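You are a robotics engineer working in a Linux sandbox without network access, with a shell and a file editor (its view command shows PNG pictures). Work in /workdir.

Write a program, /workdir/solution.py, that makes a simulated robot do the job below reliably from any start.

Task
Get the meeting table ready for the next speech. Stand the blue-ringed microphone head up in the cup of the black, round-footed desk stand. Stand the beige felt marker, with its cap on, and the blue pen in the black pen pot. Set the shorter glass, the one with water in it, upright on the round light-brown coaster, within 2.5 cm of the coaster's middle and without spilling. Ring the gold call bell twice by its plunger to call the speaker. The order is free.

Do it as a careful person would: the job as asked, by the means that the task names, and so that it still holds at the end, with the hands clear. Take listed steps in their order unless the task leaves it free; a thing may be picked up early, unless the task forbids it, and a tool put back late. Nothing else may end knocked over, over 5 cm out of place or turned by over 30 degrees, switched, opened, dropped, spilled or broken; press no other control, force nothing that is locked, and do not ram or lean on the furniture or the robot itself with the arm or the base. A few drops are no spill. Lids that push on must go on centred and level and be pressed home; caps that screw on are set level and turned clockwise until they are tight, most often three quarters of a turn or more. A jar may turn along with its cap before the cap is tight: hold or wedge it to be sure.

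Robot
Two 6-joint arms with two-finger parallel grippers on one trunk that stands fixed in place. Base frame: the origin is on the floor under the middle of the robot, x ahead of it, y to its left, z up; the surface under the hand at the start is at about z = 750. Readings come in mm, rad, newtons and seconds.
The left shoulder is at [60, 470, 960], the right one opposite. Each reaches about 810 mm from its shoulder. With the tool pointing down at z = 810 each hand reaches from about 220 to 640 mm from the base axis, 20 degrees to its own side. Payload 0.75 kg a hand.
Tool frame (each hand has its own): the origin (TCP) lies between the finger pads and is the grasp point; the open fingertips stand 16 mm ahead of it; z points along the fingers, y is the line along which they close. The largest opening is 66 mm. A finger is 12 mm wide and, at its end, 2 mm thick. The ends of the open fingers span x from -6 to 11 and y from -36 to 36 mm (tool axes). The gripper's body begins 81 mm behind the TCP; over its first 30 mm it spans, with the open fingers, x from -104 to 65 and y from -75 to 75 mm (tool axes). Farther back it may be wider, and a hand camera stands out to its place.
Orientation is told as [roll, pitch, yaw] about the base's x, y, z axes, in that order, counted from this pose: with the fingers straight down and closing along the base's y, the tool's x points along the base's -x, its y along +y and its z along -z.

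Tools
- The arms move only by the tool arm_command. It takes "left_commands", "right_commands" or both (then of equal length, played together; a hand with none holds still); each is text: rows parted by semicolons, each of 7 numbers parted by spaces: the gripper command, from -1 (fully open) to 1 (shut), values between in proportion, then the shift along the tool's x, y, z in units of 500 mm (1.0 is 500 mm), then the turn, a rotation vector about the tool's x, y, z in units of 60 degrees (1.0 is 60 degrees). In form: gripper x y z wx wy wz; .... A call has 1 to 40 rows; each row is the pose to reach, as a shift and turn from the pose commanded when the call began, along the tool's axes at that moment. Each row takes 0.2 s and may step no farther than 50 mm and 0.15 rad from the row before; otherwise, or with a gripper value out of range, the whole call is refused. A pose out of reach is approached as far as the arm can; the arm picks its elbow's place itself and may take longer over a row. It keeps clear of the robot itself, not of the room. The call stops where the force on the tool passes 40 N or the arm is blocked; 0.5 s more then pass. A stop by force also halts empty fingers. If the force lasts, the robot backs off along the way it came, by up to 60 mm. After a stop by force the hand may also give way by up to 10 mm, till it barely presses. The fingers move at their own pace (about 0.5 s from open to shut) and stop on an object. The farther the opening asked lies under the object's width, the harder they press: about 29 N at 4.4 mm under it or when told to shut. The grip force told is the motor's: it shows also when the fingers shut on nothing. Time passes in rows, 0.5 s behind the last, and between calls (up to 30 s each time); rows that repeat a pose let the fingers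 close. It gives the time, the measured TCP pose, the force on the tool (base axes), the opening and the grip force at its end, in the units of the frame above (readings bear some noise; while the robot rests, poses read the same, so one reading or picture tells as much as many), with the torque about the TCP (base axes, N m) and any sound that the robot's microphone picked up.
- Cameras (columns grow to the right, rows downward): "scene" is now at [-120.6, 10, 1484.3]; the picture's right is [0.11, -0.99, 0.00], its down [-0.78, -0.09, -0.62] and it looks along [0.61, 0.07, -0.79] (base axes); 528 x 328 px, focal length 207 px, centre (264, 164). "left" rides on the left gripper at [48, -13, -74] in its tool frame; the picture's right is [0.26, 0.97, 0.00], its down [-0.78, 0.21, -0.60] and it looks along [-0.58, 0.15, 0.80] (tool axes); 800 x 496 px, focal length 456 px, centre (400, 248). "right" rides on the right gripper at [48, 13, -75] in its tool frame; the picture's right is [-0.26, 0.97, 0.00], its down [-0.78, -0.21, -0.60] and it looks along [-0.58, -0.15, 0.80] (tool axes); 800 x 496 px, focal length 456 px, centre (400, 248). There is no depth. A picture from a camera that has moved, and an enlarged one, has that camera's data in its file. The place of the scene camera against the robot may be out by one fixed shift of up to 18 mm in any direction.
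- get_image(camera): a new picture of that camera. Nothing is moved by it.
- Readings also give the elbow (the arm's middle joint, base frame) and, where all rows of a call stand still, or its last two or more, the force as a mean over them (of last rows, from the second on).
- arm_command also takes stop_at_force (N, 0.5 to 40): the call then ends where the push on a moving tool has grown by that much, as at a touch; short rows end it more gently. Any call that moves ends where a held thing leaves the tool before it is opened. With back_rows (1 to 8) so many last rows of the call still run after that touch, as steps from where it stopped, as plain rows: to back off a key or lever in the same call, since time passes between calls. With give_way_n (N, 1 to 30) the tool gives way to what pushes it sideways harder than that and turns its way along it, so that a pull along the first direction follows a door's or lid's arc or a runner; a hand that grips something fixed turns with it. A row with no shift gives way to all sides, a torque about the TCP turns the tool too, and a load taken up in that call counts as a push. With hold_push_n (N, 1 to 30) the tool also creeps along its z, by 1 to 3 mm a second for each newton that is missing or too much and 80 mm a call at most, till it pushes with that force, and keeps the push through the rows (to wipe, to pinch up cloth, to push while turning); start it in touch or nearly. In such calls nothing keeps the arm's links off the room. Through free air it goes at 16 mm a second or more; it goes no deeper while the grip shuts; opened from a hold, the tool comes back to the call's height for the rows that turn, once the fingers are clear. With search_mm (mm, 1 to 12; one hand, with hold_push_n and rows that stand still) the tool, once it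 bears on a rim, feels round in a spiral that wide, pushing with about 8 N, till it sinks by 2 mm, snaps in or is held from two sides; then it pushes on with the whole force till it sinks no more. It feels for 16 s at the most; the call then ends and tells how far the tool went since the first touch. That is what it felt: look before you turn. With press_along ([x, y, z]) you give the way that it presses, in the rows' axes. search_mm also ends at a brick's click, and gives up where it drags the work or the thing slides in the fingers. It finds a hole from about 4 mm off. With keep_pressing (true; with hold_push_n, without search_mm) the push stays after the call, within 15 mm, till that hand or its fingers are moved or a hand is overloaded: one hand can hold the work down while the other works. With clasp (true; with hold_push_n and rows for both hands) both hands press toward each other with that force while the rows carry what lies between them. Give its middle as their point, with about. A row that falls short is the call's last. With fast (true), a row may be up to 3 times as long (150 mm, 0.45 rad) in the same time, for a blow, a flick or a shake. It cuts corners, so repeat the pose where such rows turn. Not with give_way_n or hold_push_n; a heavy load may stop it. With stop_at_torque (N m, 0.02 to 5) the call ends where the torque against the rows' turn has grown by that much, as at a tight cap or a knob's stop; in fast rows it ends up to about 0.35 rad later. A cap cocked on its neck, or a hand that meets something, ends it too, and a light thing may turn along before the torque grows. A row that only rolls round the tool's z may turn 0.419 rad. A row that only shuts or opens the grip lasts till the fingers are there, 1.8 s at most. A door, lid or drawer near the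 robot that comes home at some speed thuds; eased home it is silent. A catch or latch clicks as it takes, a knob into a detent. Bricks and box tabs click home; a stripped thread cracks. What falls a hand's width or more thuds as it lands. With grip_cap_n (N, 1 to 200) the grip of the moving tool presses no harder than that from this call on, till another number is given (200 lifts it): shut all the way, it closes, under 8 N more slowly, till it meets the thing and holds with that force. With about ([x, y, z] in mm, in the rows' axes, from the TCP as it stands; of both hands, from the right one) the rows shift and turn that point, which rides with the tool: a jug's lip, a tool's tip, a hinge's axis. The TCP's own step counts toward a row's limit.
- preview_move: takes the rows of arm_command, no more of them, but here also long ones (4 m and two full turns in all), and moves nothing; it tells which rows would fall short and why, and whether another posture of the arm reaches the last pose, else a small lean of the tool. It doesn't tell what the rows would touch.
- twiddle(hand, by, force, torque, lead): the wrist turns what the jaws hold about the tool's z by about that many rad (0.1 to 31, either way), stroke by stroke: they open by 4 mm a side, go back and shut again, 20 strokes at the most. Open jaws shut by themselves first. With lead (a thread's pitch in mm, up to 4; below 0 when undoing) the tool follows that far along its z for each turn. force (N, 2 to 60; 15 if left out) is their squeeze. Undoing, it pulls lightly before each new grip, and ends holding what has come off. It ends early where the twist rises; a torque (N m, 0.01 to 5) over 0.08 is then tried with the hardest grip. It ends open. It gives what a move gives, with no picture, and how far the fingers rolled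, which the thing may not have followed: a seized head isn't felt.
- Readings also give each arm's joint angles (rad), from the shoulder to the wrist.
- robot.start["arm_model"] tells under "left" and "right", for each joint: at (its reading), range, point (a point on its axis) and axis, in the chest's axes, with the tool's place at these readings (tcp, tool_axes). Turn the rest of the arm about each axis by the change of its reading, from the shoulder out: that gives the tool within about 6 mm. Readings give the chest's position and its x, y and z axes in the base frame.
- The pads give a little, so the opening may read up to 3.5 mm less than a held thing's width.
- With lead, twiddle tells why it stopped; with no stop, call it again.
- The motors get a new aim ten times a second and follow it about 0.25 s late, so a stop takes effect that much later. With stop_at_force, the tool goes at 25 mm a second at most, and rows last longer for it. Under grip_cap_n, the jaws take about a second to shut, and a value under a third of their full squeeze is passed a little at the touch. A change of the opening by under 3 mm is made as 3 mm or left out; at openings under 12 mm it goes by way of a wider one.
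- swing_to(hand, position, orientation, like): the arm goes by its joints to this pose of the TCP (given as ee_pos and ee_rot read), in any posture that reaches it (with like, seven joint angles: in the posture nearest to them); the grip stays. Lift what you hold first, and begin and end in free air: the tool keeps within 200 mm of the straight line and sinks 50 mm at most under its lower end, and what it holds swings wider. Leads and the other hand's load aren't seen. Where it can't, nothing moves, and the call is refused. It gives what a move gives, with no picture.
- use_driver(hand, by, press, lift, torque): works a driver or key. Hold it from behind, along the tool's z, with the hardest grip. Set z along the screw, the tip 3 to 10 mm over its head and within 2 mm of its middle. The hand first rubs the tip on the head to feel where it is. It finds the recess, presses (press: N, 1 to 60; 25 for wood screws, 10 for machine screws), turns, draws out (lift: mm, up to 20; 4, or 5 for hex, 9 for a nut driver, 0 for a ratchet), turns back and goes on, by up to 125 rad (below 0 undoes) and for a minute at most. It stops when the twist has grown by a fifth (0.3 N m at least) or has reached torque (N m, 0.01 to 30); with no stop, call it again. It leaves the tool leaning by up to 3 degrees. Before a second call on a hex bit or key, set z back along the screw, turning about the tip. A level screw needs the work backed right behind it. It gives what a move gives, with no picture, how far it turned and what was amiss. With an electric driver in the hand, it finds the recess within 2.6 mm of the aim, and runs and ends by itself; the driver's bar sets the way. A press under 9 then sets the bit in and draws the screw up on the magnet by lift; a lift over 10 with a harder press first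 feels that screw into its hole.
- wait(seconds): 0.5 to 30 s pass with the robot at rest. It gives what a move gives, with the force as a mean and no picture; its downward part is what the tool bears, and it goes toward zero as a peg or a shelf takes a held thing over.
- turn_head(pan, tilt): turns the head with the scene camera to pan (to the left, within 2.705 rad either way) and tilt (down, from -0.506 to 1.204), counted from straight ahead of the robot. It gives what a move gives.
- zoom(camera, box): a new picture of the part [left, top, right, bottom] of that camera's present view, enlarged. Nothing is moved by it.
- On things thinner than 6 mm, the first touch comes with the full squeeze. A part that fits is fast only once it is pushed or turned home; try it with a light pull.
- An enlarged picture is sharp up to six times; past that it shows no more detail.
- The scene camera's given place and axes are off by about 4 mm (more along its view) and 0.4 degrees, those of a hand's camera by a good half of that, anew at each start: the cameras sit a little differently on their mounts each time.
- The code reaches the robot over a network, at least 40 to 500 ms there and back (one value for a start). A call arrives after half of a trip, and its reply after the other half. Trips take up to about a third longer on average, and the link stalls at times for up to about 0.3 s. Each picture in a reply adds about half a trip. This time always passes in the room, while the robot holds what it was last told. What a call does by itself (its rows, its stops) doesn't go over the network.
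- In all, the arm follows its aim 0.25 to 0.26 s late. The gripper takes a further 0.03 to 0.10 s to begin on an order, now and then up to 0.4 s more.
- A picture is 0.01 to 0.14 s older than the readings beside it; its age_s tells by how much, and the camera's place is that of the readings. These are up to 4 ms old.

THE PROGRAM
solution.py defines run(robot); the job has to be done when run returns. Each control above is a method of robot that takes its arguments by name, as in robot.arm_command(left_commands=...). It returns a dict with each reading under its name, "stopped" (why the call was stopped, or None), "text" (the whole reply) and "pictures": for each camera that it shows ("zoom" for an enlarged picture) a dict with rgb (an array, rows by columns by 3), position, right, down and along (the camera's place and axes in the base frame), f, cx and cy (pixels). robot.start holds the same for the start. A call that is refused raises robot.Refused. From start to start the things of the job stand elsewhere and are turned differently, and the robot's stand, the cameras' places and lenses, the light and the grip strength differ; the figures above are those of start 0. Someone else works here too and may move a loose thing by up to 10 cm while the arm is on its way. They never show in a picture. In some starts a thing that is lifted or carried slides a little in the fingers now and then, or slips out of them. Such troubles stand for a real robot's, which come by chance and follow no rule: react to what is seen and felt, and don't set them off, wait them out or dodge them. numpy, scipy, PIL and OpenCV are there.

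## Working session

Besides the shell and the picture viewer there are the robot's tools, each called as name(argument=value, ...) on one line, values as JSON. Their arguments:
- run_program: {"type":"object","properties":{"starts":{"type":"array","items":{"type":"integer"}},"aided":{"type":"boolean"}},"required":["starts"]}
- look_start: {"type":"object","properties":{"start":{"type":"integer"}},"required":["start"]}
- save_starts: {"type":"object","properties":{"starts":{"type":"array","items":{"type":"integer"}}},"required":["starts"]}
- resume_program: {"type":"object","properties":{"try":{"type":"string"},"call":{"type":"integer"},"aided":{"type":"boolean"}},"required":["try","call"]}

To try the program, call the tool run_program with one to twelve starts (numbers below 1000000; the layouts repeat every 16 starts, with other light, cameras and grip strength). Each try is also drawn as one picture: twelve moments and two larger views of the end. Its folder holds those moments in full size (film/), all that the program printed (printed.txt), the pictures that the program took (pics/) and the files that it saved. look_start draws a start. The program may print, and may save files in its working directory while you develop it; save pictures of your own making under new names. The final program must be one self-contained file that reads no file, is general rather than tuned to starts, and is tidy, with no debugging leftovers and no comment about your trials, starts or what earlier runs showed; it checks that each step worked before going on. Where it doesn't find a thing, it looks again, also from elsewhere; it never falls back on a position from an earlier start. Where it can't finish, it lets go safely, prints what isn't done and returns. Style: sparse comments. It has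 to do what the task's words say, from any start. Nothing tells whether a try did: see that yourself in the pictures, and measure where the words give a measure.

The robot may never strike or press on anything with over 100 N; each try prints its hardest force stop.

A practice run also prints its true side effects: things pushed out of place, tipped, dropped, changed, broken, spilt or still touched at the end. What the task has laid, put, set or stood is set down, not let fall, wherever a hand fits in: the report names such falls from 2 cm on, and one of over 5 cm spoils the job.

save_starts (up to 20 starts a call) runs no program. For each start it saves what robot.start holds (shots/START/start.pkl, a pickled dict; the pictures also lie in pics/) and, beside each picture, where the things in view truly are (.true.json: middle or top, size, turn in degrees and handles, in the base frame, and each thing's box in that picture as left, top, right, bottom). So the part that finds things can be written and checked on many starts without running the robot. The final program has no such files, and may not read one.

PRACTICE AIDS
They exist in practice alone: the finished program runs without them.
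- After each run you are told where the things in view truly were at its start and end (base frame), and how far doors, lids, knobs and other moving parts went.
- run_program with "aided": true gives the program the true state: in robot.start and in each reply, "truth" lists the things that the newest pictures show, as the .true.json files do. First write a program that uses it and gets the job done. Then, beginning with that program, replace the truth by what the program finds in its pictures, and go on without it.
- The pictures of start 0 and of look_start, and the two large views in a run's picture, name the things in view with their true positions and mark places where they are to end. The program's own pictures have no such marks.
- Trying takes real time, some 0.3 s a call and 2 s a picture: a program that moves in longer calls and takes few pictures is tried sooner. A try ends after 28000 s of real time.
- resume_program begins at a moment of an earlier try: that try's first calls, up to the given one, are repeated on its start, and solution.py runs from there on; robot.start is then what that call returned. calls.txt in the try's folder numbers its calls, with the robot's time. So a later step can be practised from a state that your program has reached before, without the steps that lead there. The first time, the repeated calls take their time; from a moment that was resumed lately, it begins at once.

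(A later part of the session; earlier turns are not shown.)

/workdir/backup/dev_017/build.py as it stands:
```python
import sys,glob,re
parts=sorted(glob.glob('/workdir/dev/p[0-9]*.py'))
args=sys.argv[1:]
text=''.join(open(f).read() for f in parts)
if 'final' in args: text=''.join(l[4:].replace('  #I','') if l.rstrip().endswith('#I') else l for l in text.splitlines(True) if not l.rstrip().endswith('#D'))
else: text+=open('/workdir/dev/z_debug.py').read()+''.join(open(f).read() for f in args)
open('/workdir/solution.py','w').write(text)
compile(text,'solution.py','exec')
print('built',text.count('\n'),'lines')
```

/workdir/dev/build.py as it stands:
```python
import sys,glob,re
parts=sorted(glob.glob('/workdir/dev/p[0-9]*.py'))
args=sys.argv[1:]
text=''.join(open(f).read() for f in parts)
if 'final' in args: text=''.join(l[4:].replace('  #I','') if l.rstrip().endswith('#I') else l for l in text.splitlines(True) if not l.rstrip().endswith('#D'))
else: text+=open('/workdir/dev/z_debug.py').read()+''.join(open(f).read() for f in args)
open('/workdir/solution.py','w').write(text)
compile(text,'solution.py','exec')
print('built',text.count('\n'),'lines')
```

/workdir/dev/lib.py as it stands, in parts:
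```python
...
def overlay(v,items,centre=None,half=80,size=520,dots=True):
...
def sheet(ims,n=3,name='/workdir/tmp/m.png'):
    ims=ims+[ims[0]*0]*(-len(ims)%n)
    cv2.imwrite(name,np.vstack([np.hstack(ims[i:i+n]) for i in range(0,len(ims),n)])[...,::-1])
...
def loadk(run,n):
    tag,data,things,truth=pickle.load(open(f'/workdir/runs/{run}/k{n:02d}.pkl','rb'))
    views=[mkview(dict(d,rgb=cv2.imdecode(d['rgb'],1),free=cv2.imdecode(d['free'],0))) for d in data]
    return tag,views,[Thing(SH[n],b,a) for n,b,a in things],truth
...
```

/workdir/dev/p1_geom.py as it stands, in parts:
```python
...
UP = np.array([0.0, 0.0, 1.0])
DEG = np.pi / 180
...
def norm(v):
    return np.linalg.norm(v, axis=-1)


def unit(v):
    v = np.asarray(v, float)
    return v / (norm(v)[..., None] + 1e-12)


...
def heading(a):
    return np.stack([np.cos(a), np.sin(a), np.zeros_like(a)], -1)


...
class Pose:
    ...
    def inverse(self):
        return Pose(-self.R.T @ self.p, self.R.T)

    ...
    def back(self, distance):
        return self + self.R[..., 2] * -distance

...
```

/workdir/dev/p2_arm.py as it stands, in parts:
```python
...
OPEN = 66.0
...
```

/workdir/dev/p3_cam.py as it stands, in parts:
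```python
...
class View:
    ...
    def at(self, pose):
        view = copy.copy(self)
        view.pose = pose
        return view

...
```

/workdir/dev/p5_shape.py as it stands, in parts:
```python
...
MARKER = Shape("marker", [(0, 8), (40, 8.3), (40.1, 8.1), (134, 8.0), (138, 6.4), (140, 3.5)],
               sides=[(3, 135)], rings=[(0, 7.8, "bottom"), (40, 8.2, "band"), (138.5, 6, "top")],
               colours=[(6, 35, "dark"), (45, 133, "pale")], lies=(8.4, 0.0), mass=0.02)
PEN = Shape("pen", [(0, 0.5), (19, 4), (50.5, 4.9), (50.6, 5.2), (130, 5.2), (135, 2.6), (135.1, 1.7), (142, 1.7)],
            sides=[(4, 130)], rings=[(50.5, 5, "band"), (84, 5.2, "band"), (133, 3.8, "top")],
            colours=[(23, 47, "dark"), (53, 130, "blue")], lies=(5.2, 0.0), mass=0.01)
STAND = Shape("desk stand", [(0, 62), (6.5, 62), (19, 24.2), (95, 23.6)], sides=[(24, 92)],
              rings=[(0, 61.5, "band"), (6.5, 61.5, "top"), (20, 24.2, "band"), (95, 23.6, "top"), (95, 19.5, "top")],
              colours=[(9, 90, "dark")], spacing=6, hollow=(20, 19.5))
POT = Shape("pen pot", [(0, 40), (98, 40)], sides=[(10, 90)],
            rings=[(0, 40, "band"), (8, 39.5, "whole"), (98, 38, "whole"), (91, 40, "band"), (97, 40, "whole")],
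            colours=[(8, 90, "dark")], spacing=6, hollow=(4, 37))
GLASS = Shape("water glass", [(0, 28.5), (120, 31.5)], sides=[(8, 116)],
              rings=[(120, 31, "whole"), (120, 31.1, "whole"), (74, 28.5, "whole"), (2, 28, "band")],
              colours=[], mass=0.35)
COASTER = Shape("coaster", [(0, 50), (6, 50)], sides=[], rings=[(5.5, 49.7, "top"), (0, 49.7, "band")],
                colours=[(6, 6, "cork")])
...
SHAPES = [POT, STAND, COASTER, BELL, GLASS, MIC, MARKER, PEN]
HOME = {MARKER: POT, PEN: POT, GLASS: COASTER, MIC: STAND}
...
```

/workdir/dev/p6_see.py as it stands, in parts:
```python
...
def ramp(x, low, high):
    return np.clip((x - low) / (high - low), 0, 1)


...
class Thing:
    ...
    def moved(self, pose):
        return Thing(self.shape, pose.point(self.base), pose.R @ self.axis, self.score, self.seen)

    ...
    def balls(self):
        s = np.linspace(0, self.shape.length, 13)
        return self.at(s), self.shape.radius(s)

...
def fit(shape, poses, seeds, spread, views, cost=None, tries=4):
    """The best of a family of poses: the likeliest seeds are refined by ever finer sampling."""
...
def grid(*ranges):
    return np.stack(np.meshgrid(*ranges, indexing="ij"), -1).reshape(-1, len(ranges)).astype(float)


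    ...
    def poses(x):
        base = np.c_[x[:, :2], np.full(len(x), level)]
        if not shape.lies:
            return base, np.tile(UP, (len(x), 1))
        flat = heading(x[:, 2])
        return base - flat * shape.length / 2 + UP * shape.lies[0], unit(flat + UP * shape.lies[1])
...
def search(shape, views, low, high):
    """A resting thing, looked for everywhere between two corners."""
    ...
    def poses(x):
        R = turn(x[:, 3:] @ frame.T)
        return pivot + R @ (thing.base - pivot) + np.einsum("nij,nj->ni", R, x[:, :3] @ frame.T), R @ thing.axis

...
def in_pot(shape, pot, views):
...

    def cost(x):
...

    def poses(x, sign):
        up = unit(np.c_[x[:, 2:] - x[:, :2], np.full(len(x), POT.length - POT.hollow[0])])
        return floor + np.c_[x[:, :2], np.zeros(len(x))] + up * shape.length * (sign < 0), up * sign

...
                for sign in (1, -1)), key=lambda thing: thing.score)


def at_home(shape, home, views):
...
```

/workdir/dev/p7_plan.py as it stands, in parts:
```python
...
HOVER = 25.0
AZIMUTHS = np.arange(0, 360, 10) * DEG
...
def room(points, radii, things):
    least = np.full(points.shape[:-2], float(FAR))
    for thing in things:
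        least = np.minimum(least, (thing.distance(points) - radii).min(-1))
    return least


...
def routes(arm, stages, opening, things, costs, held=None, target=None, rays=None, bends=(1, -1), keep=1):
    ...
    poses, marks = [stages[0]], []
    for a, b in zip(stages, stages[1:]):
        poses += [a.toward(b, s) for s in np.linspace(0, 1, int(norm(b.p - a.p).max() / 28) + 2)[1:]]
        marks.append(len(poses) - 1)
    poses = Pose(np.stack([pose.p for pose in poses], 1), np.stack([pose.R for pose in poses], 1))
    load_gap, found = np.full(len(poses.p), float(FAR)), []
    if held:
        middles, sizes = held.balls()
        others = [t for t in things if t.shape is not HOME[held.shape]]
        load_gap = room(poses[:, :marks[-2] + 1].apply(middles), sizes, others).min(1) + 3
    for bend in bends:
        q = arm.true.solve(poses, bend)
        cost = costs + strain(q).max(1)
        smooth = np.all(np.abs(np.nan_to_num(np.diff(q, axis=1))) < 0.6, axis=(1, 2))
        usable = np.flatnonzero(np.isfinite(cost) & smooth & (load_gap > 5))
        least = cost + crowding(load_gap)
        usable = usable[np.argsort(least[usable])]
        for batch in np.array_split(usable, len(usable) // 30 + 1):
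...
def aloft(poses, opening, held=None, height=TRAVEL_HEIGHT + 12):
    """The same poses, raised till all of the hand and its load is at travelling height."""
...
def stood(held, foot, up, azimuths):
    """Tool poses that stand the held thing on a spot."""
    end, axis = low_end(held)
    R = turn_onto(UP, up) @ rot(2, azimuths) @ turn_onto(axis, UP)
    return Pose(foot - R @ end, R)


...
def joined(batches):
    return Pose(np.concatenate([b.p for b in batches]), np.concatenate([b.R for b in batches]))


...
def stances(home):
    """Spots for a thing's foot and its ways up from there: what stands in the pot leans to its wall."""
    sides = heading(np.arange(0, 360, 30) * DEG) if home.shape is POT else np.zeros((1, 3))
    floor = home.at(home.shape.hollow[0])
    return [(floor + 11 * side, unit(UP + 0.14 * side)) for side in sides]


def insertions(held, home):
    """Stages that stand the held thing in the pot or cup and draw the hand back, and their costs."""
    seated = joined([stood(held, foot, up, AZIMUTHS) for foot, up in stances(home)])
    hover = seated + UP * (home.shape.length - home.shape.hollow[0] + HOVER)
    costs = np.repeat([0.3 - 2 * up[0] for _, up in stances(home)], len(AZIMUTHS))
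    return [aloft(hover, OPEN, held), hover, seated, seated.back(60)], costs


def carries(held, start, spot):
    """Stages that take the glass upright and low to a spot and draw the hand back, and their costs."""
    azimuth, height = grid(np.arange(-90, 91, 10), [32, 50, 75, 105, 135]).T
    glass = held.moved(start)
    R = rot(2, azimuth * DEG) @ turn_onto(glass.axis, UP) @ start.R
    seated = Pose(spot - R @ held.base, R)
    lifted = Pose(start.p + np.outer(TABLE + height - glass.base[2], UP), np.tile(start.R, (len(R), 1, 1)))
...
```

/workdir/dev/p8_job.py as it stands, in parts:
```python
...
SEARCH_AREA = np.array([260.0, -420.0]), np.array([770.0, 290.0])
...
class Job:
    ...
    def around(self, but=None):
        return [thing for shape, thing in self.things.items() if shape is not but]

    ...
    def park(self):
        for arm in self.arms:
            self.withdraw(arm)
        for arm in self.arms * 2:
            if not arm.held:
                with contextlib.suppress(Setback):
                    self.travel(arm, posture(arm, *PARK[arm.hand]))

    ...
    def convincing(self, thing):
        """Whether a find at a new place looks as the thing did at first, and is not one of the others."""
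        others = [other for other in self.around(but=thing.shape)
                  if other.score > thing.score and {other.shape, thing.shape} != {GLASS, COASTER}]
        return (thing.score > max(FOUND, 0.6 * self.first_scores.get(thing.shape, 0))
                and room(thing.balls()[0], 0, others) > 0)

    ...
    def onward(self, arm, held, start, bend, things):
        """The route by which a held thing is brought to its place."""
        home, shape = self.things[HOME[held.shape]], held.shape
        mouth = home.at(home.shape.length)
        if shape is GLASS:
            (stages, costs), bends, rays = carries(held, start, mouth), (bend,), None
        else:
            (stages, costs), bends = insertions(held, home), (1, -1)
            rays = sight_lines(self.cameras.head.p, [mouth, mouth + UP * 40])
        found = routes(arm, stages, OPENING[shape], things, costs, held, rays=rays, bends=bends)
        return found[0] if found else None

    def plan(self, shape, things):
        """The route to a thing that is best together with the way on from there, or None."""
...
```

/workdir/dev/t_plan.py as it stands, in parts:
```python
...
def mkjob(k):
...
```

```bash
cd /workdir && grep -v -E 'locate (bell|desk|micro|pen pot|coaster|water)|lower' runs/022_start34/out.txt | cut -c1-190 | sed -n 1,50p; echo; echo =====; grep -v -E 'locate (bell|desk|micro|pen pot|coaster|water)|lower' runs/022_start66/out.txt | cut -c1-210 | sed -n 1,110p
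```

```text
 129 c53    61s calibrated [6, 6] [-0.8  0.6 -0.  -0.3  0.8 -0.2  1.   0.2  0.4 -1.  -0.7 -1.1 -0.6 -0.2 -0.5  0.2 -1.1 -0.1 -0.8  0.5  0.6 -1.4 -0.1 -0.1  0.3 -0.5 -0.  -0.2  0.5  1.3  0.1 
 148 c62    61s locate marker 0.55 [(array([432.9, 179.2, 758.4]), 0.55)]
 149 c62    61s locate pen 0.37 [(array([ 553.3, -137.6,  755.2]), 0.37)]
 149 c62    61s   kept 1 survey
 149 c62    61s plan bell right 1.21 [34. 53. 58. -6. 25.  6.] [ 0.6  0.3 -0.8]
 172 c67    75s confirm bell [-0.6 -0.3  0. ] 0.5 0.99 (array([-0.6, -0.3,  0. ]), 0.5)
 172 c67    75s   kept 2 confirm bell
 186 c70    80s confirm bell [-0.4  0.2  0. ] 0.51 1.01 (array([-0.4,  0.2,  0. ]), 0.51)
 186 c70    80s   kept 3 confirm bell
 209 c78    98s     heard: click
 209 c78    98s press 10 [ 0.4  1.7 -6.5] ['click']
 224 c82   105s     heard: click
 224 c82   105s press 10 [ 0.6 -0.2 -6.4] ['click']
 260 c95   114s locate marker 0.54 [(array([432.5, 178.9, 758.4]), 0.54), (array([432.6, 178.9, 758.4]), 0.54)]
 261 c95   114s locate pen 0.36 [(array([ 552.4, -137.9,  755.2]), 0.36), (array([ 552.6, -137.8,  755.2]), 0.36)]
 261 c95   114s   kept 4 survey
 279 c95   114s urgency pen 5.3 4.0
 301 c95   114s plan pen right 5.29 [ 38.  50.  69.  -6.  37. -51.] [ 0.3  0.2 -0.9]
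 348 c100  142s confirm pen [-0.9 -0.7  0. ] 0.38 1.54 (array([-1. , -0.9,  0. ]), 0.38)
 348 c100  142s   kept 5 confirm pen
 365 c103  148s confirm pen [0.2 0.6 0. ] 0.3 1.43 (array([0.2, 0.8, 0. ]), 0.3)
 365 c103  148s   kept 6 confirm pen
 386 c109  162s at grip [0.3 0.6 2. ]
 389 c110  163s gripped 8.0 [ 0.4  2.3 -0.2]
 406 c112  170s route 173 4.35 [37. 56. 60. 78. 64. 67.] [428.5  87.5 865.4] [-0.3  0.9 -0.3]
 438 c122  181s held pen moved [-1.1  0.  -2.7] 1.4545465647910625 scores 0.32 0.25 1.44
 438 c122  181s   kept 7 held pen
 439 c122  181s confirm pen pot [-0.2  0.4  0. ] 0.4 1.8 (array([-0.3,  0.4,  0. ]), 0.4)
 439 c122  181s   kept 8 confirm pen pot
 486 c133  200s confirm pen pot [ 0.2 -0.1  0. ] 0.41 1.4 (array([ 0.2, -0.1,  0. ]), 0.41)
 486 c133  200s   kept 9 confirm pen pot
 515 c141  212s locate pen 0.08 [(array([424.3, 116.5, 894.6]), 0.17)]
 515 c141  212s   kept 10 placed
 541 c152  219s locate marker 0.55 [(array([431.8, 178.5, 758.4]), 0.55), (array([432.1, 178.6, 758.4]), 0.54)]
 542 c152  219s locate pen in pot 0.12 [413.4 111.3 891.5] 0.26 [424.3 116.5 894.6] 0.24
 542 c152  219s   kept 11 survey
 546 c152  219s urgency marker None None
 547 c152  219s plan water glass left 0.98 [ 71.  48.  73. -50.  58. 106.] [ 0.7  0.  -0.7]
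 579 c158  237s confirm water glass [-0.5 -0.2  0. ] 0.33 0.58 (array([-0.6, -0.2,  0. ]), 0.33)
 579 c158  237s   kept 12 confirm water glass
 598 c163  244s confirm water glass [0.5 0.1 0. ] 0.3 0.84 (array([3.2, 0.2, 0. ]), 0.31)
 598 c163  244s   kept 13 confirm water glass
 614 c167  255s at grip [0.2 0.4 0.5]
 617 c168  257s gripped 59.8 [ 0.2 -0.8  0.1]
 625 c169  260s route 45 0.8 [ 76.  20. 114. -57.  54. 122.] [321.7 104.5 823.7] [ 0.7  0.  -0.7]
 675 c181  277s confirm coaster [-0.8 -0.6  0. ] 0.39 0.74 (array([ 1.9, -4.4,  0. ]), 0.38)
 675 c181  277s   kept 14 confirm coaster
 734 c197  302s   kept 15 placed
 765 c209  310s locate marker 0.55 [(array([432. , 178.5, 758.4]), 0.55), (array([432. , 178.5, 758.4]), 0.55)]
 766 c209  310s locate pen in pot 0.12 [467.7 102.5 755.7] 0.26 [424.3 116.5 894.6] 0.24

=====
 120 c53    56s calibrated [6, 6] [ 0.   1.4  0.5 -0.3  0.9 -0.6  0.9  0.1  0.5 -1.  -0.7 -1.1 -1.2 -0.4 -0.4  0.3 -0.6 -0.5 -0.7 -0.6 -0.1  0.   0.3  0.3  0.1 -0.3 -0.1 -0.2  0.5  1.3  0.2  1.2 -0.3 -0.3  0.  
 136 c62    56s locate marker 0.54 [(array([429.5, 181.8, 758.4]), 0.54)]
 136 c62    56s locate pen 0.37 [(array([ 552.3, -134.6,  755.2]), 0.37)]
 136 c62    56s   kept 1 survey
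 136 c62    56s plan bell right 1.21 [34. 53. 58. -7. 25.  7.] [ 0.6  0.3 -0.8]
 159 c67    69s confirm bell [-0.3  0.1  0. ] 0.45 0.99 (array([-0.3,  0.1,  0. ]), 0.45)
 159 c67    69s   kept 2 confirm bell
 169 c70    74s confirm bell [-0.1  0.2  0. ] 0.48 1.0 (array([-0.1,  0.2,  0. ]), 0.48)
 169 c70    74s   kept 3 confirm bell
 193 c78    90s     heard: click
 193 c78    90s press 10 [ 1.4  1.  -7.3] ['click']
 205 c81    96s     heard: click
 205 c81    96s press 10 [-0.4  0.7 -7.3] ['click']
 240 c94   105s locate marker 0.54 [(array([429.4, 181.6, 758.4]), 0.54), (array([429.4, 181.6, 758.4]), 0.54)]
 240 c94   105s locate pen 0.36 [(array([ 552. , -134.5,  755.2]), 0.36), (array([ 552.1, -134.5,  755.2]), 0.36)]
 240 c94   105s   kept 4 survey
 256 c94   105s urgency pen 5.3 4.1
 280 c94   105s plan pen right 5.3 [ 38.  51.  68.  -6.  37. -53.] [ 0.3  0.2 -0.9]
 325 c99   132s confirm pen [-0.9 -0.2  0. ] 0.37 1.35 (array([-3.3, -0.3,  0. ]), 0.37)
 325 c99   132s   kept 5 confirm pen
 344 c102  137s confirm pen [-0.1 -0.1  0. ] 0.31 1.34 (array([-0.2, -0.2,  0. ]), 0.31)
 344 c102  137s   kept 6 confirm pen
 361 c107  149s at grip [ 0.1 -0.9  1.6]
 364 c108  150s gripped 8.1 [-0.7  1.  -0.3]
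 379 c110  157s route 173 4.34 [37. 55. 61. 79. 63. 66.] [425.4  90.5 868.2] [-0.3  0.9 -0.3]
 409 c120  167s held pen moved [-2.7  1.9  1.2] 1.567457899976415 scores 0.33 0.2 1.44
 409 c120  167s   kept 7 held pen
 410 c120  167s confirm pen pot [-0.   0.5  0. ] 0.43 1.78 (array([-0.1,  0.6,  0. ]), 0.43)
 410 c120  167s   kept 8 confirm pen pot
 458 c132  188s confirm pen pot [ 0.2 -0.1  0. ] 0.4 1.38 (array([ 0.2, -0.1,  0. ]), 0.4)
 458 c132  188s   kept 9 confirm pen pot
 482 c140  199s locate pen 0.1 [(array([422.1, 119.7, 894.1]), 0.16)]
 482 c140  199s   kept 10 placed
 508 c151  205s locate marker 0.54 [(array([429. , 181.2, 758.4]), 0.54), (array([429.3, 181.2, 758.4]), 0.54)]
 509 c151  205s locate pen in pot 0.11 [467.6 102.9 755.7] 0.31 [422.1 119.7 894.1] 0.25
 509 c151  205s   kept 11 survey
 515 c151  205s urgency pen 11.6 11.6
 517 c151  205s plan pen left 11.58 [  29.   58.   48.   47.  105. -135.] [-0.7 -0.4 -0.6]
 549 c157  226s confirm pen [31.  12.3 -0.5] 0.01 0.99 (array([73. , 39.7, -0.5]), 0.17)
 549 c157  226s   kept 12 confirm pen
 549 c157  226s SETBACK the pen is not where it was
 582 c168  230s locate marker 0.55 [(array([428.9, 181.2, 758.4]), 0.55), (array([429. , 181.2, 758.4]), 0.55)]
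 583 c168  230s locate pen 0.19 [(array([505.9, 107.6, 755.2]), 0.0), (array([465.3, 105.2, 755.7]), 0.35)]
 583 c168  230s   kept 13 survey
 608 c168  230s urgency marker 4.8 4.8
 618 c168  230s plan marker left 4.83 [27. 56. 55.  3. 71. 41.] [-0. -0. -1.]
 671 c179  265s confirm marker [-0.3 -0.   0. ] 0.52 1.25 (array([-0.3, -0. ,  0. ]), 0.52)
 671 c179  265s   kept 14 confirm marker
 685 c183  273s confirm marker [ 0.6 -0.3  0. ] 0.47 1.33 (array([ 0.6, -0.3,  0. ]), 0.47)
 685 c183  273s   kept 15 confirm marker
 700 c187  283s at grip [-0.1 -0.2  0.4]
 704 c188  284s gripped 14.8 [-0.6  0.4 -0.3]
 720 c190  291s route 64 2.79 [ 16.  45. 110. -61. -80.  33.] [455.8 100.6 867.4] [ 0.2 -1.   0. ]
 762 c203  306s held marker moved [  1.9 -13.3   3.3] 5.92761087335672 scores 0.48 0.18 1.27
 762 c203  306s   kept 16 held marker
 764 c203  306s confirm pen pot [-0.1 -0.4  0. ] 0.39 1.67 (array([-0.2, -0.5,  0. ]), 0.39)
 764 c203  306s   kept 17 confirm pen pot
 818 c215  327s confirm pen pot [-0. -0.  0.] 0.39 1.4 (array([-0., -0.,  0.]), 0.39)
 818 c215  327s   kept 18 confirm pen pot
 842 c223  338s locate pen 0.1 [(array([502.6, 105.4, 755.2]), 0.02), (array([410. , 112.8, 894.5]), 0.25)]
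 845 c223  338s locate marker 0.21 [(array([444.8,  84.6, 756.8]), 0.41)]
 845 c223  338s   kept 19 placed
 889 c237  352s locate marker in pot 0.23 [444.4  84.7 756.8] 0.42 [444.8  84.6 756.8] 0.42
 891 c237  352s locate pen in pot 0.12 [469.5  98.2 755.7] 0.29 [410.  112.8 894.5] 0.27
 891 c237  352s   kept 20 survey
 893 c237  352s plan water glass left 1.24 [ 71.  47.  74. -51.  58. 107.] [ 0.7  0.  -0.7]
 920 c243  368s confirm water glass [-0.5  0.3  0. ] 0.3 0.55 (array([-0.5,  0.3,  0. ]), 0.3)
 920 c243  368s   kept 21 confirm water glass
 929 c247  372s confirm water glass [ 0.4 -0.   0. ] 0.31 0.88 (array([3.4, 0.1, 0. ]), 0.32)
 929 c247  372s   kept 22 confirm water glass
 942 c251  382s at grip [-0.6 -0.8 -1. ]
 945 c252  384s gripped 59.7 [ 0.  -0.   0.2]
 951 c253  387s route 65 1.16 [ 74.  39.  80. -37.  87. 131.] [317.3 107.6 822.3] [ 0.5  0.5 -0.7]
 996 c264  403s confirm coaster [-1.4 -0.2  0. ] 0.36 0.69 (array([-1.5, -0.2,  0. ]), 0.36)
 996 c264  403s   kept 23 confirm coaster
1042 c278  424s   kept 24 placed
1071 c290  430s locate marker in pot 0.24 [443.9  84.7 756.8] 0.42 [444.8  84.6 756.8] 0.42
1072 c290  430s locate pen in pot 0.12 [469.1  97.9 755.7] 0.29 [410.  112.8 894.5] 0.24
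1072 c290  430s   kept 25 survey
1072 c290  430s plan microphone right 0.43 [ 38.  26. 114.  -4.  33.  32.] [ 0.1  0.  -1. ]
1096 c296  443s confirm microphone [-0.4  0.1  0. ] 0.33 1.34 (array([-0.5,  0.1,  0. ]), 0.33)
1096 c296  443s   kept 26 confirm microphone
1115 c300  450s confirm microphone [0.8 0.2 0. ] 0.31 1.1 (array([1. , 0.1, 0. ]), 0.31)
1115 c300  450s   kept 27 confirm microphone
1131 c305  462s at grip [-1.1 -0.4 -0.7]
1134 c306  463s gripped 35.4 [0.2 0.  0. ]
1150 c308  470s route 10 0.34 [  -1.   52.   72.   82.   95. -125.] [ 543.1 -226.4  929.5] [-0.2  1.  -0. ]
1187 c319  481s held microphone moved [-1.2  5.9  2.3] 1.9335190696127236 scores 0.33 0.18 1.06
1187 c319  481s   kept 28 held microphone
1188 c319  481s confirm desk stand [-0.4  0.5  0. ] 0.5 1.34 (array([-0.5,  0.5,  0. ]), 0.5)
1188 c319  481s   kept 29 confirm desk stand
1216 c325  490s held microphone moved [-0.9 -0.3 -0.3] 0.19104104789922263 scores 0.33 0.28 1.1
1216 c325  490s   kept 30 held microphone
1217 c325  490s confirm desk stand [-0.7  0.1  0. ] 0.49 1.29 (array([-0.7,  0.1,  0. ]), 0.49)
1217 c325  490s   kept 31 confirm desk stand
1276 c340  516s confirm desk stand [ 0.1 -0.2  0. ] 0.47 0.99 (array([ 0.1, -0.2,  0. ]), 0.47)
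1276 c340  516s   kept 32 confirm desk stand
1301 c348  527s   kept 33 placed
1329 c360  536s locate marker in pot 0.21 [443.3  84.7 756.8] 0.42 [444.8  84.6 756.8] 0.4
1330 c360  536s locate pen in pot 0.22 [468.8  98.  755.7] 0.29 [410.  112.8 894.5] 0.23
1330 c360  536s   kept 34 survey
1331 c360  536s SETBACK the pen cannot be reached
1363 c369  536s locate marker in pot 0.21 [443.3  84.6 756.8] 0.42 [444.8  84.6 756.8] 0.4
1363 c369  536s locate pen 0.21 [(array([505.9, 107.5, 755.2]), 0.06), (array([468.9,  98.1, 755.7]), 0.29)]
1363 c369  536s   kept 35 survey
1364 c369  536s SETBACK the pen cannot be reached
1392 c378  536s locate marker in pot 0.21 [443.3  84.7 756.8] 0.42 [444.8  84.6 756.8] 0.4
1392 c378  536s locate pen 0.21 [(array([506. , 107.5, 755.2]), 0.06), (array([468.8,  98. , 755.7]), 0.29)]
1392 c378  536s   kept 36 survey
1393 c378  536s SETBACK the pen cannot be reached
```

```bash
cd /workdir && cat dev/t_plan.py; python -c "
exec(open('dev/lib.py').read())
import glob
for k in range(5,9): print(k, loadk('022_start31',k)[0])
ims=[]
tag,views,things,_=loadk('022_start31',7)
f=search(PEN,views,*SEARCH_AREA);print(f)
for t in things: print(t.shape.name,t.base,room(f.balls()[0],0,[t]))
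ims.append(overlay(views[0],[(PEN,f.base,f.axis)],half=150,size=600,dots=False))
ims.append(overlay(views[0],[(PEN,f.base,f.axis)]+[(t.shape,t.base,t.axis) for t in things],half=150,size=600))
sheet(ims,2)
"; grep -v -E 'kept' runs/022_start31/out.txt | grep -v -E 'locate (bell|marker|desk|micro|pen pot|coaster|water)|lower' | cut -c1-190 | sed -n 48,75p
```

```text
exec(open('dev/lib.py').read())
class R_: pass
def mkjob(k):
    st=pickle.load(open(f'shots/{k}/start.pkl','rb'));r=R_();r.start=st
    T={}
    for f in glob.glob(f'shots/{k}/pics/*.true.json'):
        for t in json.load(open(f))['things']:
            if 'centre' in t: T[t['name']]=t
    job=Job(r)
    for sh in SHAPES:
        p=truepose(sh,T)
        if p is not None: job.things[sh]=Thing(sh,*p)
    for a in job.arms:
        a.swing=(lambda a: lambda q: (setattr(a,'q',q),setattr(a,'n',getattr(a,'n',0)+1)))(a);a.rest=lambda:None
    job.cameras=R_();job.cameras.head=Pose(np.array([-120.,10,1484]),np.eye(3))
    job.cameras.lenses={}
    for a in job.arms:
        v=View(st['pictures'][a.hand]);v.pose=a.pose.inverse()@v.pose
        for f in fingers(OPEN): v.hide(f,4)
        job.cameras.lenses[a]=v;a.grip=(lambda a:lambda o:setattr(a,'opening',o))(a)
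    job.cameras.shows=lambda *x:Cameras.shows(job.cameras,*x)
    return job
if __name__=='__main__':
  for k in map(int,sys.argv[1:]):
    job=mkjob(k);job.park();print('== start',k,[s.name for s in SHAPES if s not in job.things],[a.n for a in job.arms])
    steps=[sh for sh in STEPS if sh in job.things and HOME.get(sh,sh) in job.things]
    while steps:
        t0=time.time();sh=job.choose(steps);steps.remove(sh)
        r=job.plan(sh,job.around(sh))
        if not r: print(sh.name,'NO PLAN');continue
        a=r.arm;g=r.poses[-1];a.width=OPENING[sh]
        msg=f'{sh.name[:6]:6s} {a.hand[0]} {r.cost:.1f} lean{np.degrees(np.arcsin(abs(g.R[2,1]))):.0f} z={g.R[:,2]} q={np.degrees(r.q[-1]).round()} {time.time()-t0:.1f}s'
        try:
            a.n=0;job.travel(a,r.q[0]);msg+=f' sw{a.n}'
            if sh is not BELL:
                a.held=job.things.pop(sh).moved(g.inverse());a.q=r.q[-1]
                o=job.onward(a,a.held,g,np.sign(a.q[4]),job.around())
                msg+=f' | {o.cost:.1f} z={o.poses[2].R[:,2]} q={np.degrees(o.q[-1]).round()}'
                if True:
                    a.q=a.true.solve(aloft(g,OPEN,a.held),np.sign(a.q[4]));a.n=0;job.travel(a,o.q[0]);msg+=f' sw{a.n}'
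                    a.q=a.true.solve(o.poses[1],np.sign(a.q[4]));h=job.other(a);home=HOME[sh];t0=time.time()
                    ok=job.watch(h,job.things[home].at(home.length)+np.outer([0,40,20,70,100,-20*(sh is not GLASS)],UP),o.q,[home,PEN,MARKER]);msg+=f' watch {ok} {h.pose.point(CAMERA).round()} {time.time()-t0:.1f}s'
                job.things[sh]=a.held.moved(o.poses[2]);a.held=None;a.q=a.true.solve(aloft(o.poses[3],OPEN),np.sign(o.q[0,4]))
            job.park();msg+=' parked %s'%[bool(np.allclose(b.q,posture(b,*PARK[b.hand]),atol=.03)) for b in job.arms]
        except Setback as e: msg+=' SETBACK '+str(e);a.held=None;a.q=posture(a,*PARK[a.hand])
        print(msg)
5 confirm pen
6 confirm pen
7 survey
8 confirm marker
Thing(shape=Shape(name='pen', profile=[(0, 0.5), (19, 4), (50.5, 4.9), (50.6, 5.2), (130, 5.2), (135, 2.6), (135.1, 1.7), (142, 1.7)], sides=[(4, 130)], rings=[(50.5, 5, 'band'), (84, 5.2, 'band'), (133, 3.8, 'top')], colours=[(23, 47, 'dark'), (53, 130, 'blue')], lies=(5.2, 0.0), mass=0.01, spacing=5.0, hollow=(0, 0)), base=array([475.73, -56.49, 755.2 ]), axis=array([ 0.45, -0.89,  0.  ]), score=np.float64(0.4251130412392032), seen=np.float64(0.9857142857142858))
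pen pot [527.5   72.46 750.  ] 89.0
desk stand [ 549.27 -227.15  750.  ] 0.0
coaster [372.89  91.6  750.  ] 89.0
bell [648.86 -96.74 750.  ] 89.0
water glass [368.21 -70.58 750.  ] 80.0
microphone [ 221.62 -261.04  763.2 ] 90.0
marker [432.29 182.06 758.4 ] 90.0
1091 c294  449s locate pen 0.48 [(array([563.9,  79.2, 755.7]), 0.07)]
1091 c294  449s plan microphone right 0.46 [ 35.  28. 112.  -1.  40.  30.] [ 0.1  0.  -1. ]
1117 c300  463s confirm microphone [-0.7  0.1  0. ] 0.35 1.32 (array([-0.8,  0. ,  0. ]), 0.35)
1137 c304  470s confirm microphone [0.4 0.  0. ] 0.32 1.09 (array([0.7, 0.1, 0. ]), 0.32)
1152 c307  479s at grip [-0.3 -0.3  0.5]
1155 c308  481s gripped 35.4 [0.2 0.2 0. ]
1174 c310  487s route 9 0.38 [  -3.   48.   81.   90.   93. -129.] [ 547.5 -226.4  930.4] [0. 1. 0.]
1217 c321  500s held microphone moved [-0.3 21.7  2.8] 9.015501925420832 scores 0.34 0.1 1.05
1218 c321  500s confirm desk stand [-0.9  0.2  0. ] 0.45 1.4 (array([-1.1,  0.2,  0. ]), 0.45)
1242 c325  505s held microphone moved [-0.4 -0.3  0. ] 0.3876170676722427 scores 0.34 0.33 1.12
1243 c325  505s confirm desk stand [-0.2  0.1  0. ] 0.45 1.35 (array([-0.2,  0.1,  0. ]), 0.45)
1312 c339  530s confirm desk stand [ 0.2 -0.1  0. ] 0.43 1.07 (array([ 0.2, -0.1,  0. ]), 0.43)
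1381 c359  550s locate pen 0.48 [(array([474.8, -55.2, 755.2]), 0.48), (array([496.5,  32.1, 871.9]), 0.07)]
1386 c359  550s plan pen right 3.56 [ 46.  55.  60. -15.  61. -60.] [ 0.3 -0.1 -1. ]
1418 c365  569s confirm pen [-0.7  1.2  0. ] 0.43 1.38 (array([-1.2,  1.6,  0. ]), 0.43)
1432 c368  575s confirm pen [-0.7  0.4  0. ] 0.31 0.61 (array([ -1.9, -29.2,   0. ]), 0.15)
1457 c375  590s at grip [2.5 1.3 3.7]
1461 c376  592s gripped 8.1 [-0.1  0.  -0.2]
1477 c378  598s route 367 1.67 [ 32.  49.  87. -48. -51.  38.] [534.3  37.  870.1] [ 0.3  0.9 -0.1]
1515 c392  612s held pen moved [2.  3.4 2.4] 4.720851770319631 scores 0.35 0.19 1.53
1516 c392  612s confirm pen pot [-0.1  0.1  0. ] 0.41 1.75 (array([-0.1,  0.2,  0. ]), 0.41)
1563 c403  632s confirm pen pot [0.1 0.5 0. ] 0.41 1.48 (array([0.1, 0.6, 0. ]), 0.42)
1588 c411  645s locate pen 0.1 [(array([544.7,  36. , 894.1]), 0.22)]
1625 c427  661s locate pen in pot 0.21 [539.4  36.6 894.8] 0.3 [544.7  36.  894.1] 0.28
1625 c427  661s end
```

View /workdir/tmp/m.png

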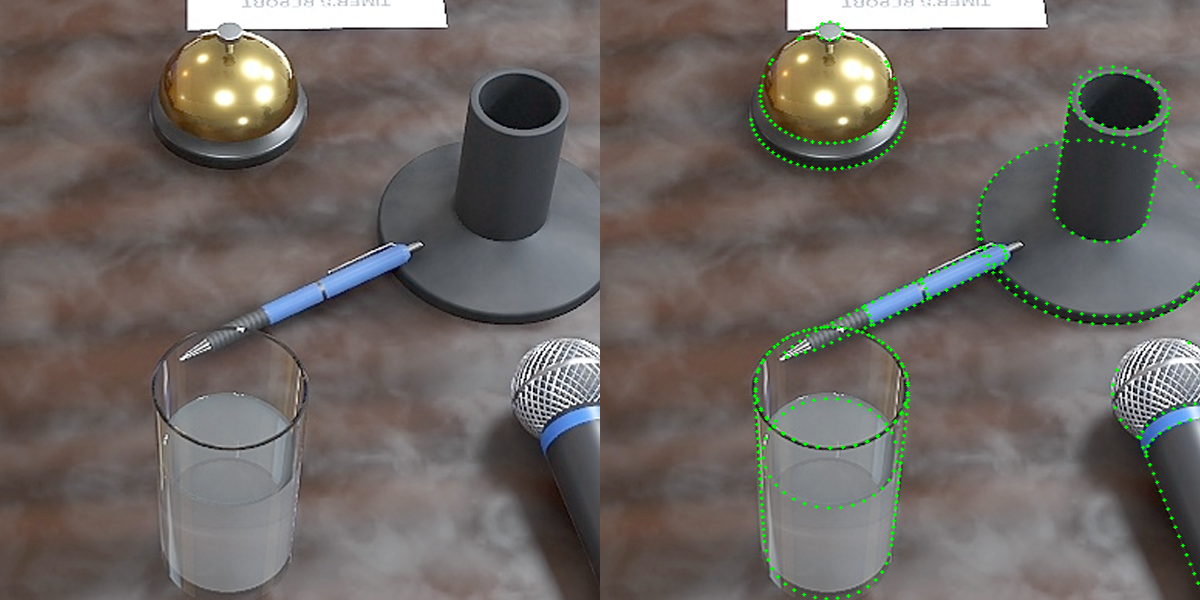

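```bash
cd /workdir && cat > dev/probe_bell.py <<'EOF'


def run(robot):
    for camera in ('scene', 'right'):
        r = robot.get_image(camera=camera)
        print([t for t in r['truth'] if 'bell' in t['name']])
    r = robot.zoom(camera='scene', box=[230, 110, 320, 170])
    print([t for t in r['truth'] if 'bell' in t['name']])
EOF
python dev/build.py dev/probe_bell.py
```

```text
built 1803 lines
```

resume_program(try="022_start31", call=79, aided=true)

```text
start 31: the program ran to its end; ended at 96 s after 3 calls; force stops 0; side effects: bell plunger is still touched; picture: runs/023_start31/film.png
truly, at the start (base frame, mm): blue-ringed microphone middle [349.0, -246.0, 770.0], turned 91.0 degrees; cup of the desk stand top [550.0, -230.0, 770.0], turned 0.0 degrees; felt marker middle [511.0, 193.0, 758.0], turned -79.0 degrees; pen pot top [530.0, 70.0, 754.0], turned 0.0 degrees; pen middle [487.0, -87.0, 755.0], turned 114.0 degrees; water glass middle [369.0, -72.0, 810.0], turned 42.0 degrees; coaster middle [375.0, 90.0, 753.0], turned 90.0 degrees; mobile phone middle [355.0, 208.0, 755.0], turned 3.0 degrees; phone stopwatch key middle [416.0, 211.0, 761.0], slid to -0.0 (shut 0.0, open 1.0); marker cap middle [454.0, 183.0, 760.0], turned -79.0 degrees; microphone desk stand middle [550.0, -230.0, 797.0], turned 0.0 degrees; pen pot middle [530.0, 70.0, 799.0], turned 0.0 degrees; blue microphone's battery cap middle [240.0, -260.0, 764.0], turned 91.0 degrees; call bell middle [650.0, -100.0, 773.0], turned 0.0 degrees
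truly, at the end (base frame, mm): blue-ringed microphone middle [349.0, -246.0, 770.0], turned 91.0 degrees; cup of the desk stand top [550.0, -230.0, 770.0], turned 0.0 degrees; felt marker middle [511.0, 193.0, 758.0], turned -79.0 degrees; pen pot top [530.0, 70.0, 754.0], turned 0.0 degrees; pen middle [487.0, -87.0, 755.0], turned 114.0 degrees; water glass middle [369.0, -72.0, 810.0], turned 42.0 degrees; coaster middle [375.0, 90.0, 753.0], turned 90.0 degrees; call bell middle [650.0, -100.0, 773.0], turned 0.0 degrees; microphone desk stand middle [550.0, -230.0, 797.0], turned 0.0 degrees; timing report middle [820.0, -165.0, 750.0], its own corners [[920.0, -246.0, 750.0], [930.0, -99.0, 750.0], [720.0, -84.0, 750.0], [710.0, -231.0, 750.0]], 100% lying open; pen pot middle [530.0, 70.0, 799.0], turned 0.0 degrees; wooden gavel middle [646.0, 130.0, 786.0], turned 0.0 degrees; sound block middle [720.0, 128.0, 764.0], turned 0.0 degrees; sugar sachet middle [930.0, -30.0, 752.0], turned 0.0 degrees; marker cap middle [454.0, 183.0, 760.0], turned -79.0 degrees; evaluation form middle [880.0, -390.0, 750.0], its own corners [[802.0, -288.0, 750.0], [810.0, -498.0, 750.0], [958.0, -492.0, 751.0], [950.0, -282.0, 751.0]], 100% lying open
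truly, parts that move: phone stopwatch key slides from 0 (shut) to 1 (open) mm: -0 at the start, -0 to -0 on the way, -0 at the end; speech length dial turns from 0 (shut) to 180 (open) degrees: 0 at the start, 0 to 0 on the way, 0 at the end
[{'name': 'call bell', 'centre': [650.0, -100.0, 773.0], 'size': [86.0, 86.0, 46.0], 'yaw': 0.0, 'tilt': 0, 'foot_top_z': [750.0, 796.0]}]
[{'name': 'call bell', 'centre': [650.0, -100.0, 773.0], 'size': [86.0, 86.0, 46.0], 'yaw': 0.0, 'tilt': 0, 'foot_top_z': [750.0, 796.0]}]
[{'name': 'call bell', 'centre': [650.0, -100.0, 773.0], 'size': [86.0, 86.0, 46.0], 'yaw': 0.0, 'tilt': 0, 'foot_top_z': [750.0, 796.0]}]
```

```bash
cd /workdir && cat > dev/t_order.py <<'EOF'
__name__='x'
exec(open('dev/t_plan.py').read())
def leaning(shape,pot,a):
    side=heading(np.array(a));play=POT.hollow[1]-shape.widest
    foot=pot.at(6)-side*play;up=unit(side*2*play+UP*92)
    return Thing(shape,foot,up)
for k in map(int,sys.argv[1:]):
    job=mkjob(k);job.park()
    if len(job.things)<8: print(k,'missing',[s.name for s in SHAPES if s not in job.things])
    if not {PEN,MARKER,POT}<=set(job.things): continue
    pot=job.things[POT]
    for first,second in ((PEN,MARKER),(MARKER,PEN)):
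        t0=time.time()
        r=job.plan(first,job.around(first));old=job.things[first];out=[]
        o=job.onward(r.arm,old.moved(r.poses[-1].inverse()),r.poses[-1],1,job.around(first))
        d=norm((job.things[first].balls()[0]-pot.base)[:,:2]).min()
        for a in range(0,360,45):
            job.things[first]=leaning(first,pot,a*DEG)
            s=job.plan(second,job.around(second));out.append('%4.1f'%s.cost if s else ' -- ')
        job.things[first]=old
        print(k,'%-6s first d=%3.0f cost %4.1f stance %3d | second'%(first.name,d,r.cost,o.index//36*30),*out,'%.0fs'%(time.time()-t0),flush=True)
EOF
(OMP_NUM_THREADS=1 python dev/t_order.py 2 0 1 3 4 5 6 7 > tmp/o1.txt 2>&1 &) ; OMP_NUM_THREADS=1 timeout 570 python dev/t_order.py 8 9 10 11 12 13 14 15 > tmp/o2.txt 2>&1; cat tmp/o1.txt tmp/o2.txt
```

```text
2 pen    first d=135 cost  5.7 stance  60 | second  --   --   --   --   --   --   --   --  12s
2 marker first d=101 cost  4.0 stance   0 | second  --   --   --   --   --   --   --   --  13s
0 pen    first d=193 cost  4.8 stance 300 | second  --   --   --   --   --   --   --   --  7s
0 marker first d=124 cost  1.9 stance 300 | second  --   --   --   --   --   --   --   --  14s
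1 missing ['bell']
1 pen    first d= 75 cost  5.4 stance   0 | second  --   --   --   --   --   --   --   --  7s
1 marker first d=124 cost  1.9 stance 300 | second  --   --   --   --   --   --   --   --  13s
3 pen    first d=111 cost  3.2 stance  60 | second  --   --   --   --   --   --   --   --  8s
3 marker first d=124 cost  1.8 stance  90 | second  --   --   --   --   --   --   --   --  10s
Traceback (most recent call last):
  File "/workdir/dev/t_order.py", line 15, in <module>
    o=job.onward(r.arm,old.moved(r.poses[-1].inverse()),r.poses[-1],1,job.around(first))
                 ^^^^^
AttributeError: 'NoneType' object has no attribute 'arm'
8 pen    first d=188 cost  2.5 stance   0 | second  --   --   --   --   --   --   --   --  7s
8 marker first d=124 cost  1.9 stance 300 | second  --   --   --   --   --   --   --   --  11s
9 pen    first d=172 cost  4.4 stance 300 | second  --   --   --   --   --   --   --   --  6s
9 marker first d=124 cost  1.9 stance 300 | second  --   --   --   --   --   --   --   --  19s
10 missing ['bell']
10 pen    first d= 71 cost  2.2 stance 270 | second  --   --   --   --   --   --   --   --  6s
10 marker first d=124 cost  1.9 stance 300 | second  --   --   --   --   --   --   --   --  11s
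11 missing ['bell']
11 pen    first d= 97 cost  5.0 stance 300 | second  --   --   --   --   --   --   --   --  8s
11 marker first d=124 cost  1.8 stance  90 | second  --   --   --   --   --   --   --   --  11s
12 pen    first d=132 cost  2.3 stance 330 | second  --   --   --   --   --   --   --   --  7s
12 marker first d=124 cost  1.9 stance 300 | second  --   --   --   --   --   --   --   --  11s
13 pen    first d= 81 cost  1.2 stance 300 | second  --   --   --   --   --   --   --   --  7s
13 marker first d=124 cost  1.9 stance 300 | second  --   --   --   --   --   --   --   --  15s
14 pen    first d=190 cost  2.3 stance 330 | second  --   --   --   --   --   --   --   --  8s
14 marker first d=124 cost  1.8 stance  90 | second  --   --   --   --   --   --   --   --  9s
15 missing ['bell']
15 pen    first d=117 cost  4.6 stance 300 | second  --   --   --   --   --   --   --   --  7s
15 marker first d=124 cost  1.9 stance 300 | second  --   --   --   --   --   --   --   --  15s
```

```bash
cd /workdir && python - <<'EOF'
def sub(f,*pairs):
    s=open(f).read()
    for a,b in pairs:
        assert s.count(a)==1,(f,a,s.count(a))
        s=s.replace(a,b)
    open(f,'w').write(s)
sub('dev/p7_plan.py',
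('''        others = [t for t in things if t.shape is not HOME[held.shape]]
''','''        others = [t for t in things if HOME[held.shape] not in (t.shape, HOME.get(t.shape))]
'''),
('''    sides = heading(np.arange(0, 360, 30) * DEG) if home.shape is POT else np.zeros((1, 3))
    floor = home.at(home.shape.hollow[0])
    return [(floor + 11 * side, unit(UP + 0.14 * side)) for side in sides]


def insertions(held, home):
    """Stages that stand the held thing in the pot or cup and draw the hand back, and their costs."""
    seated = joined([stood(held, foot, up, AZIMUTHS) for foot, up in stances(home)])
    hover = seated + UP * (home.shape.length - home.shape.hollow[0] + HOVER)
    costs = np.repeat([0.3 - 2 * up[0] for _, up in stances(home)], len(AZIMUTHS))
    return [aloft(hover, OPEN, held), hover, seated, seated.back(60)], costs
''','''    floor = home.at(home.shape.hollow[0])
    if home.shape is STAND:
        return [(floor, UP)]
    return [(floor + off * side, unit(UP + lean * side))
            for off, lean in ((11, 0.14), (20, 0.05)) for side in heading(np.arange(0, 360, 30) * DEG)]


def insertions(held, home, things):
    """Stages that stand the held thing in the pot or cup and draw the hand back, and their costs."""
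    seated = joined([stood(held, foot, up, AZIMUTHS) for foot, up in stances(home)])
    hover = seated + UP * (home.shape.length - home.shape.hollow[0] + HOVER)
    mates, costs = [thing for thing in things if HOME.get(thing.shape) is home.shape], []
    for foot, up in stances(home):
        swept = foot + grid(np.arange(0, held.shape.length, 10), np.arange(0, 150, 10)) @ [up, UP]
        gap = room(swept, held.shape.widest, mates)
        costs.append(0.3 - 2 * up[0] + 8 * ramp(gap, 20, -12) ** 2 + 0.1 * max(norm((foot - home.base)[:2]) - 11, 0))
    return [aloft(hover, OPEN, held), hover, seated, seated.back(60)], np.repeat(costs, len(AZIMUTHS))
'''))
sub('dev/p8_job.py',('insertions(held, home), (1, -1)','insertions(held, home, things), (1, -1)'),
('room(thing.balls()[0], 0, others) > 0','room(thing.balls()[0][4:9], 0, others) > 0'))
sub('dev/p6_see.py',
('''    def cost(x):
        return 0.02 * (np.maximum(norm(x[:, :2]) - play - 3, 0) + np.maximum(norm(x[:, 2:]) - play - 3, 0))

    def poses(x, sign):
        up = unit(np.c_[x[:, 2:] - x[:, :2], np.full(len(x), POT.length - POT.hollow[0])])
        return floor + np.c_[x[:, :2], np.zeros(len(x))] + up * shape.length * (sign < 0), up * sign

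    return max((fit(shape, lambda x: poses(x, sign), seeds, np.full(4, 3.0), views, cost, tries=2)
                for sign in (1, -1)), key=lambda thing: thing.score)
''','''    def poses(x, sign):
        foot, top = (xy / np.maximum(norm(xy) / (play + 3), 1)[:, None] for xy in (x[:, :2], x[:, 2:]))
        up = unit(np.c_[top - foot, np.full(len(x), POT.length - POT.hollow[0])])
        return floor + np.c_[foot, np.zeros(len(x))] + up * shape.length * (sign < 0), up * sign

    return max((fit(shape, lambda x: poses(x, sign), seeds, np.full(4, 3.0), views, tries=2)
                for sign in (1, -1)), key=lambda thing: thing.score)
'''))
EOF
cat > dev/t_order.py <<'EOF'
__name__='x'
exec(open('dev/t_plan.py').read())
def leaning(shape,pot,a,off):
    side=heading(np.array(a));play=POT.hollow[1]-shape.widest
    foot=pot.at(6)+side*off;up=unit(side*(play-off)+UP*92)
    return Thing(shape,foot,up)
for k in map(int,sys.argv[1:]):
    job=mkjob(k);job.park()
    if not {PEN,MARKER,POT}<=set(job.things): continue
    pot=job.things[POT]
    if not job.plan(PEN,job.around(PEN)): job.things[GLASS]=Thing(GLASS,job.things[COASTER].at(6),UP);print('glass first')
    for first,second in ((PEN,MARKER),(MARKER,PEN)):
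        t0=time.time()
        r=job.plan(first,job.around(first));old=job.things[first];out=[]
        if not r: print(k,first.name,'none');continue
        o=job.onward(r.arm,old.moved(r.poses[-1].inverse()),r.poses[-1],1,job.around(first))
        d=norm((job.things[first].balls()[0]-pot.base)[:,:2]).min()
        for a,off in [(a,5) for a in range(0,360,60)]+[(a,-27) for a in (30,120,210,300)]:
            job.things[first]=leaning(first,pot,a*DEG,off)
            s=job.plan(second,job.around(second));out.append('%4.1f'%s.cost if s else ' -- ')
        job.things[first]=old
        print(k,'%-6s first d=%3.0f cost %4.1f stance %3d | second'%(first.name,d,r.cost,o.index//36*30),*out,'%.0fs'%(time.time()-t0),flush=True)
EOF
(OMP_NUM_THREADS=1 python dev/t_order.py 2 0 1 3 4 5 6 7 > tmp/o1.txt 2>&1 &) ; (OMP_NUM_THREADS=1 python dev/t_order.py 8 9 10 11 12 13 14 15 > tmp/o2.txt 2>&1 &); sleep 560; cat tmp/o1.txt tmp/o2.txt
```

```text
2 pen    first d=135 cost  5.7 stance  60 | second  4.8  5.8  5.8  5.1  4.5  4.5  5.9  8.6  5.9  6.7 137s
2 marker first d=101 cost  4.0 stance   0 | second  --  10.8  7.9  7.1  7.8  --  11.8  7.9 10.6 10.0 117s
0 pen    first d=193 cost  4.8 stance 300 | second  3.0  3.8  3.2  2.8  2.9  2.8  4.1  4.9  4.1  4.2 74s
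0 marker first d=124 cost  1.9 stance 300 | second  6.3  5.9  6.0  6.5  9.9  7.5  7.1  7.5  7.1  7.5 67s
1 pen    first d= 75 cost  5.4 stance   0 | second  3.0  3.6  2.9  2.8  2.9  2.8  4.1  4.8  4.0  4.1 54s
1 marker first d=124 cost  1.9 stance 300 | second  6.9  6.5  6.6  6.6  9.8  7.6  7.6  7.7  7.6  7.8 60s
8 pen    first d=188 cost  2.5 stance   0 | second  3.0  3.6  2.9  2.8  2.9  2.8  4.1  4.8  4.0  4.1 66s
8 marker first d=124 cost  1.9 stance 300 | second  4.2  3.8  3.8  3.6  7.1  5.0  4.8  4.9  4.8  5.1 68s
9 pen    first d=172 cost  4.4 stance 300 | second  3.0  3.6  2.9  2.8  2.9  2.8  4.1  4.8  4.0  4.1 70s
9 marker first d=124 cost  1.9 stance 300 | second  5.5  5.1  5.2  6.0  7.8  7.1  6.6  6.8  6.6  7.1 103s
10 pen    first d= 71 cost  2.2 stance 270 | second  3.0  3.6  2.9  2.8  2.9  2.8  4.1  4.8  4.0  4.1 59s
10 marker first d=124 cost  1.9 stance 300 | second  3.7  3.4  3.4  3.8  6.7  4.6  4.5  4.8  4.5  4.8 43s
11 pen    first d= 97 cost  5.0 stance 300 | second  3.0  3.8  3.2  2.9  2.7  2.7  4.1  5.0  4.1  4.1 46s
11 marker first d=124 cost  1.8 stance  90 | second  6.1  5.7  5.8  6.6  9.1  7.5  7.2  7.4  7.2  7.6 73s
```

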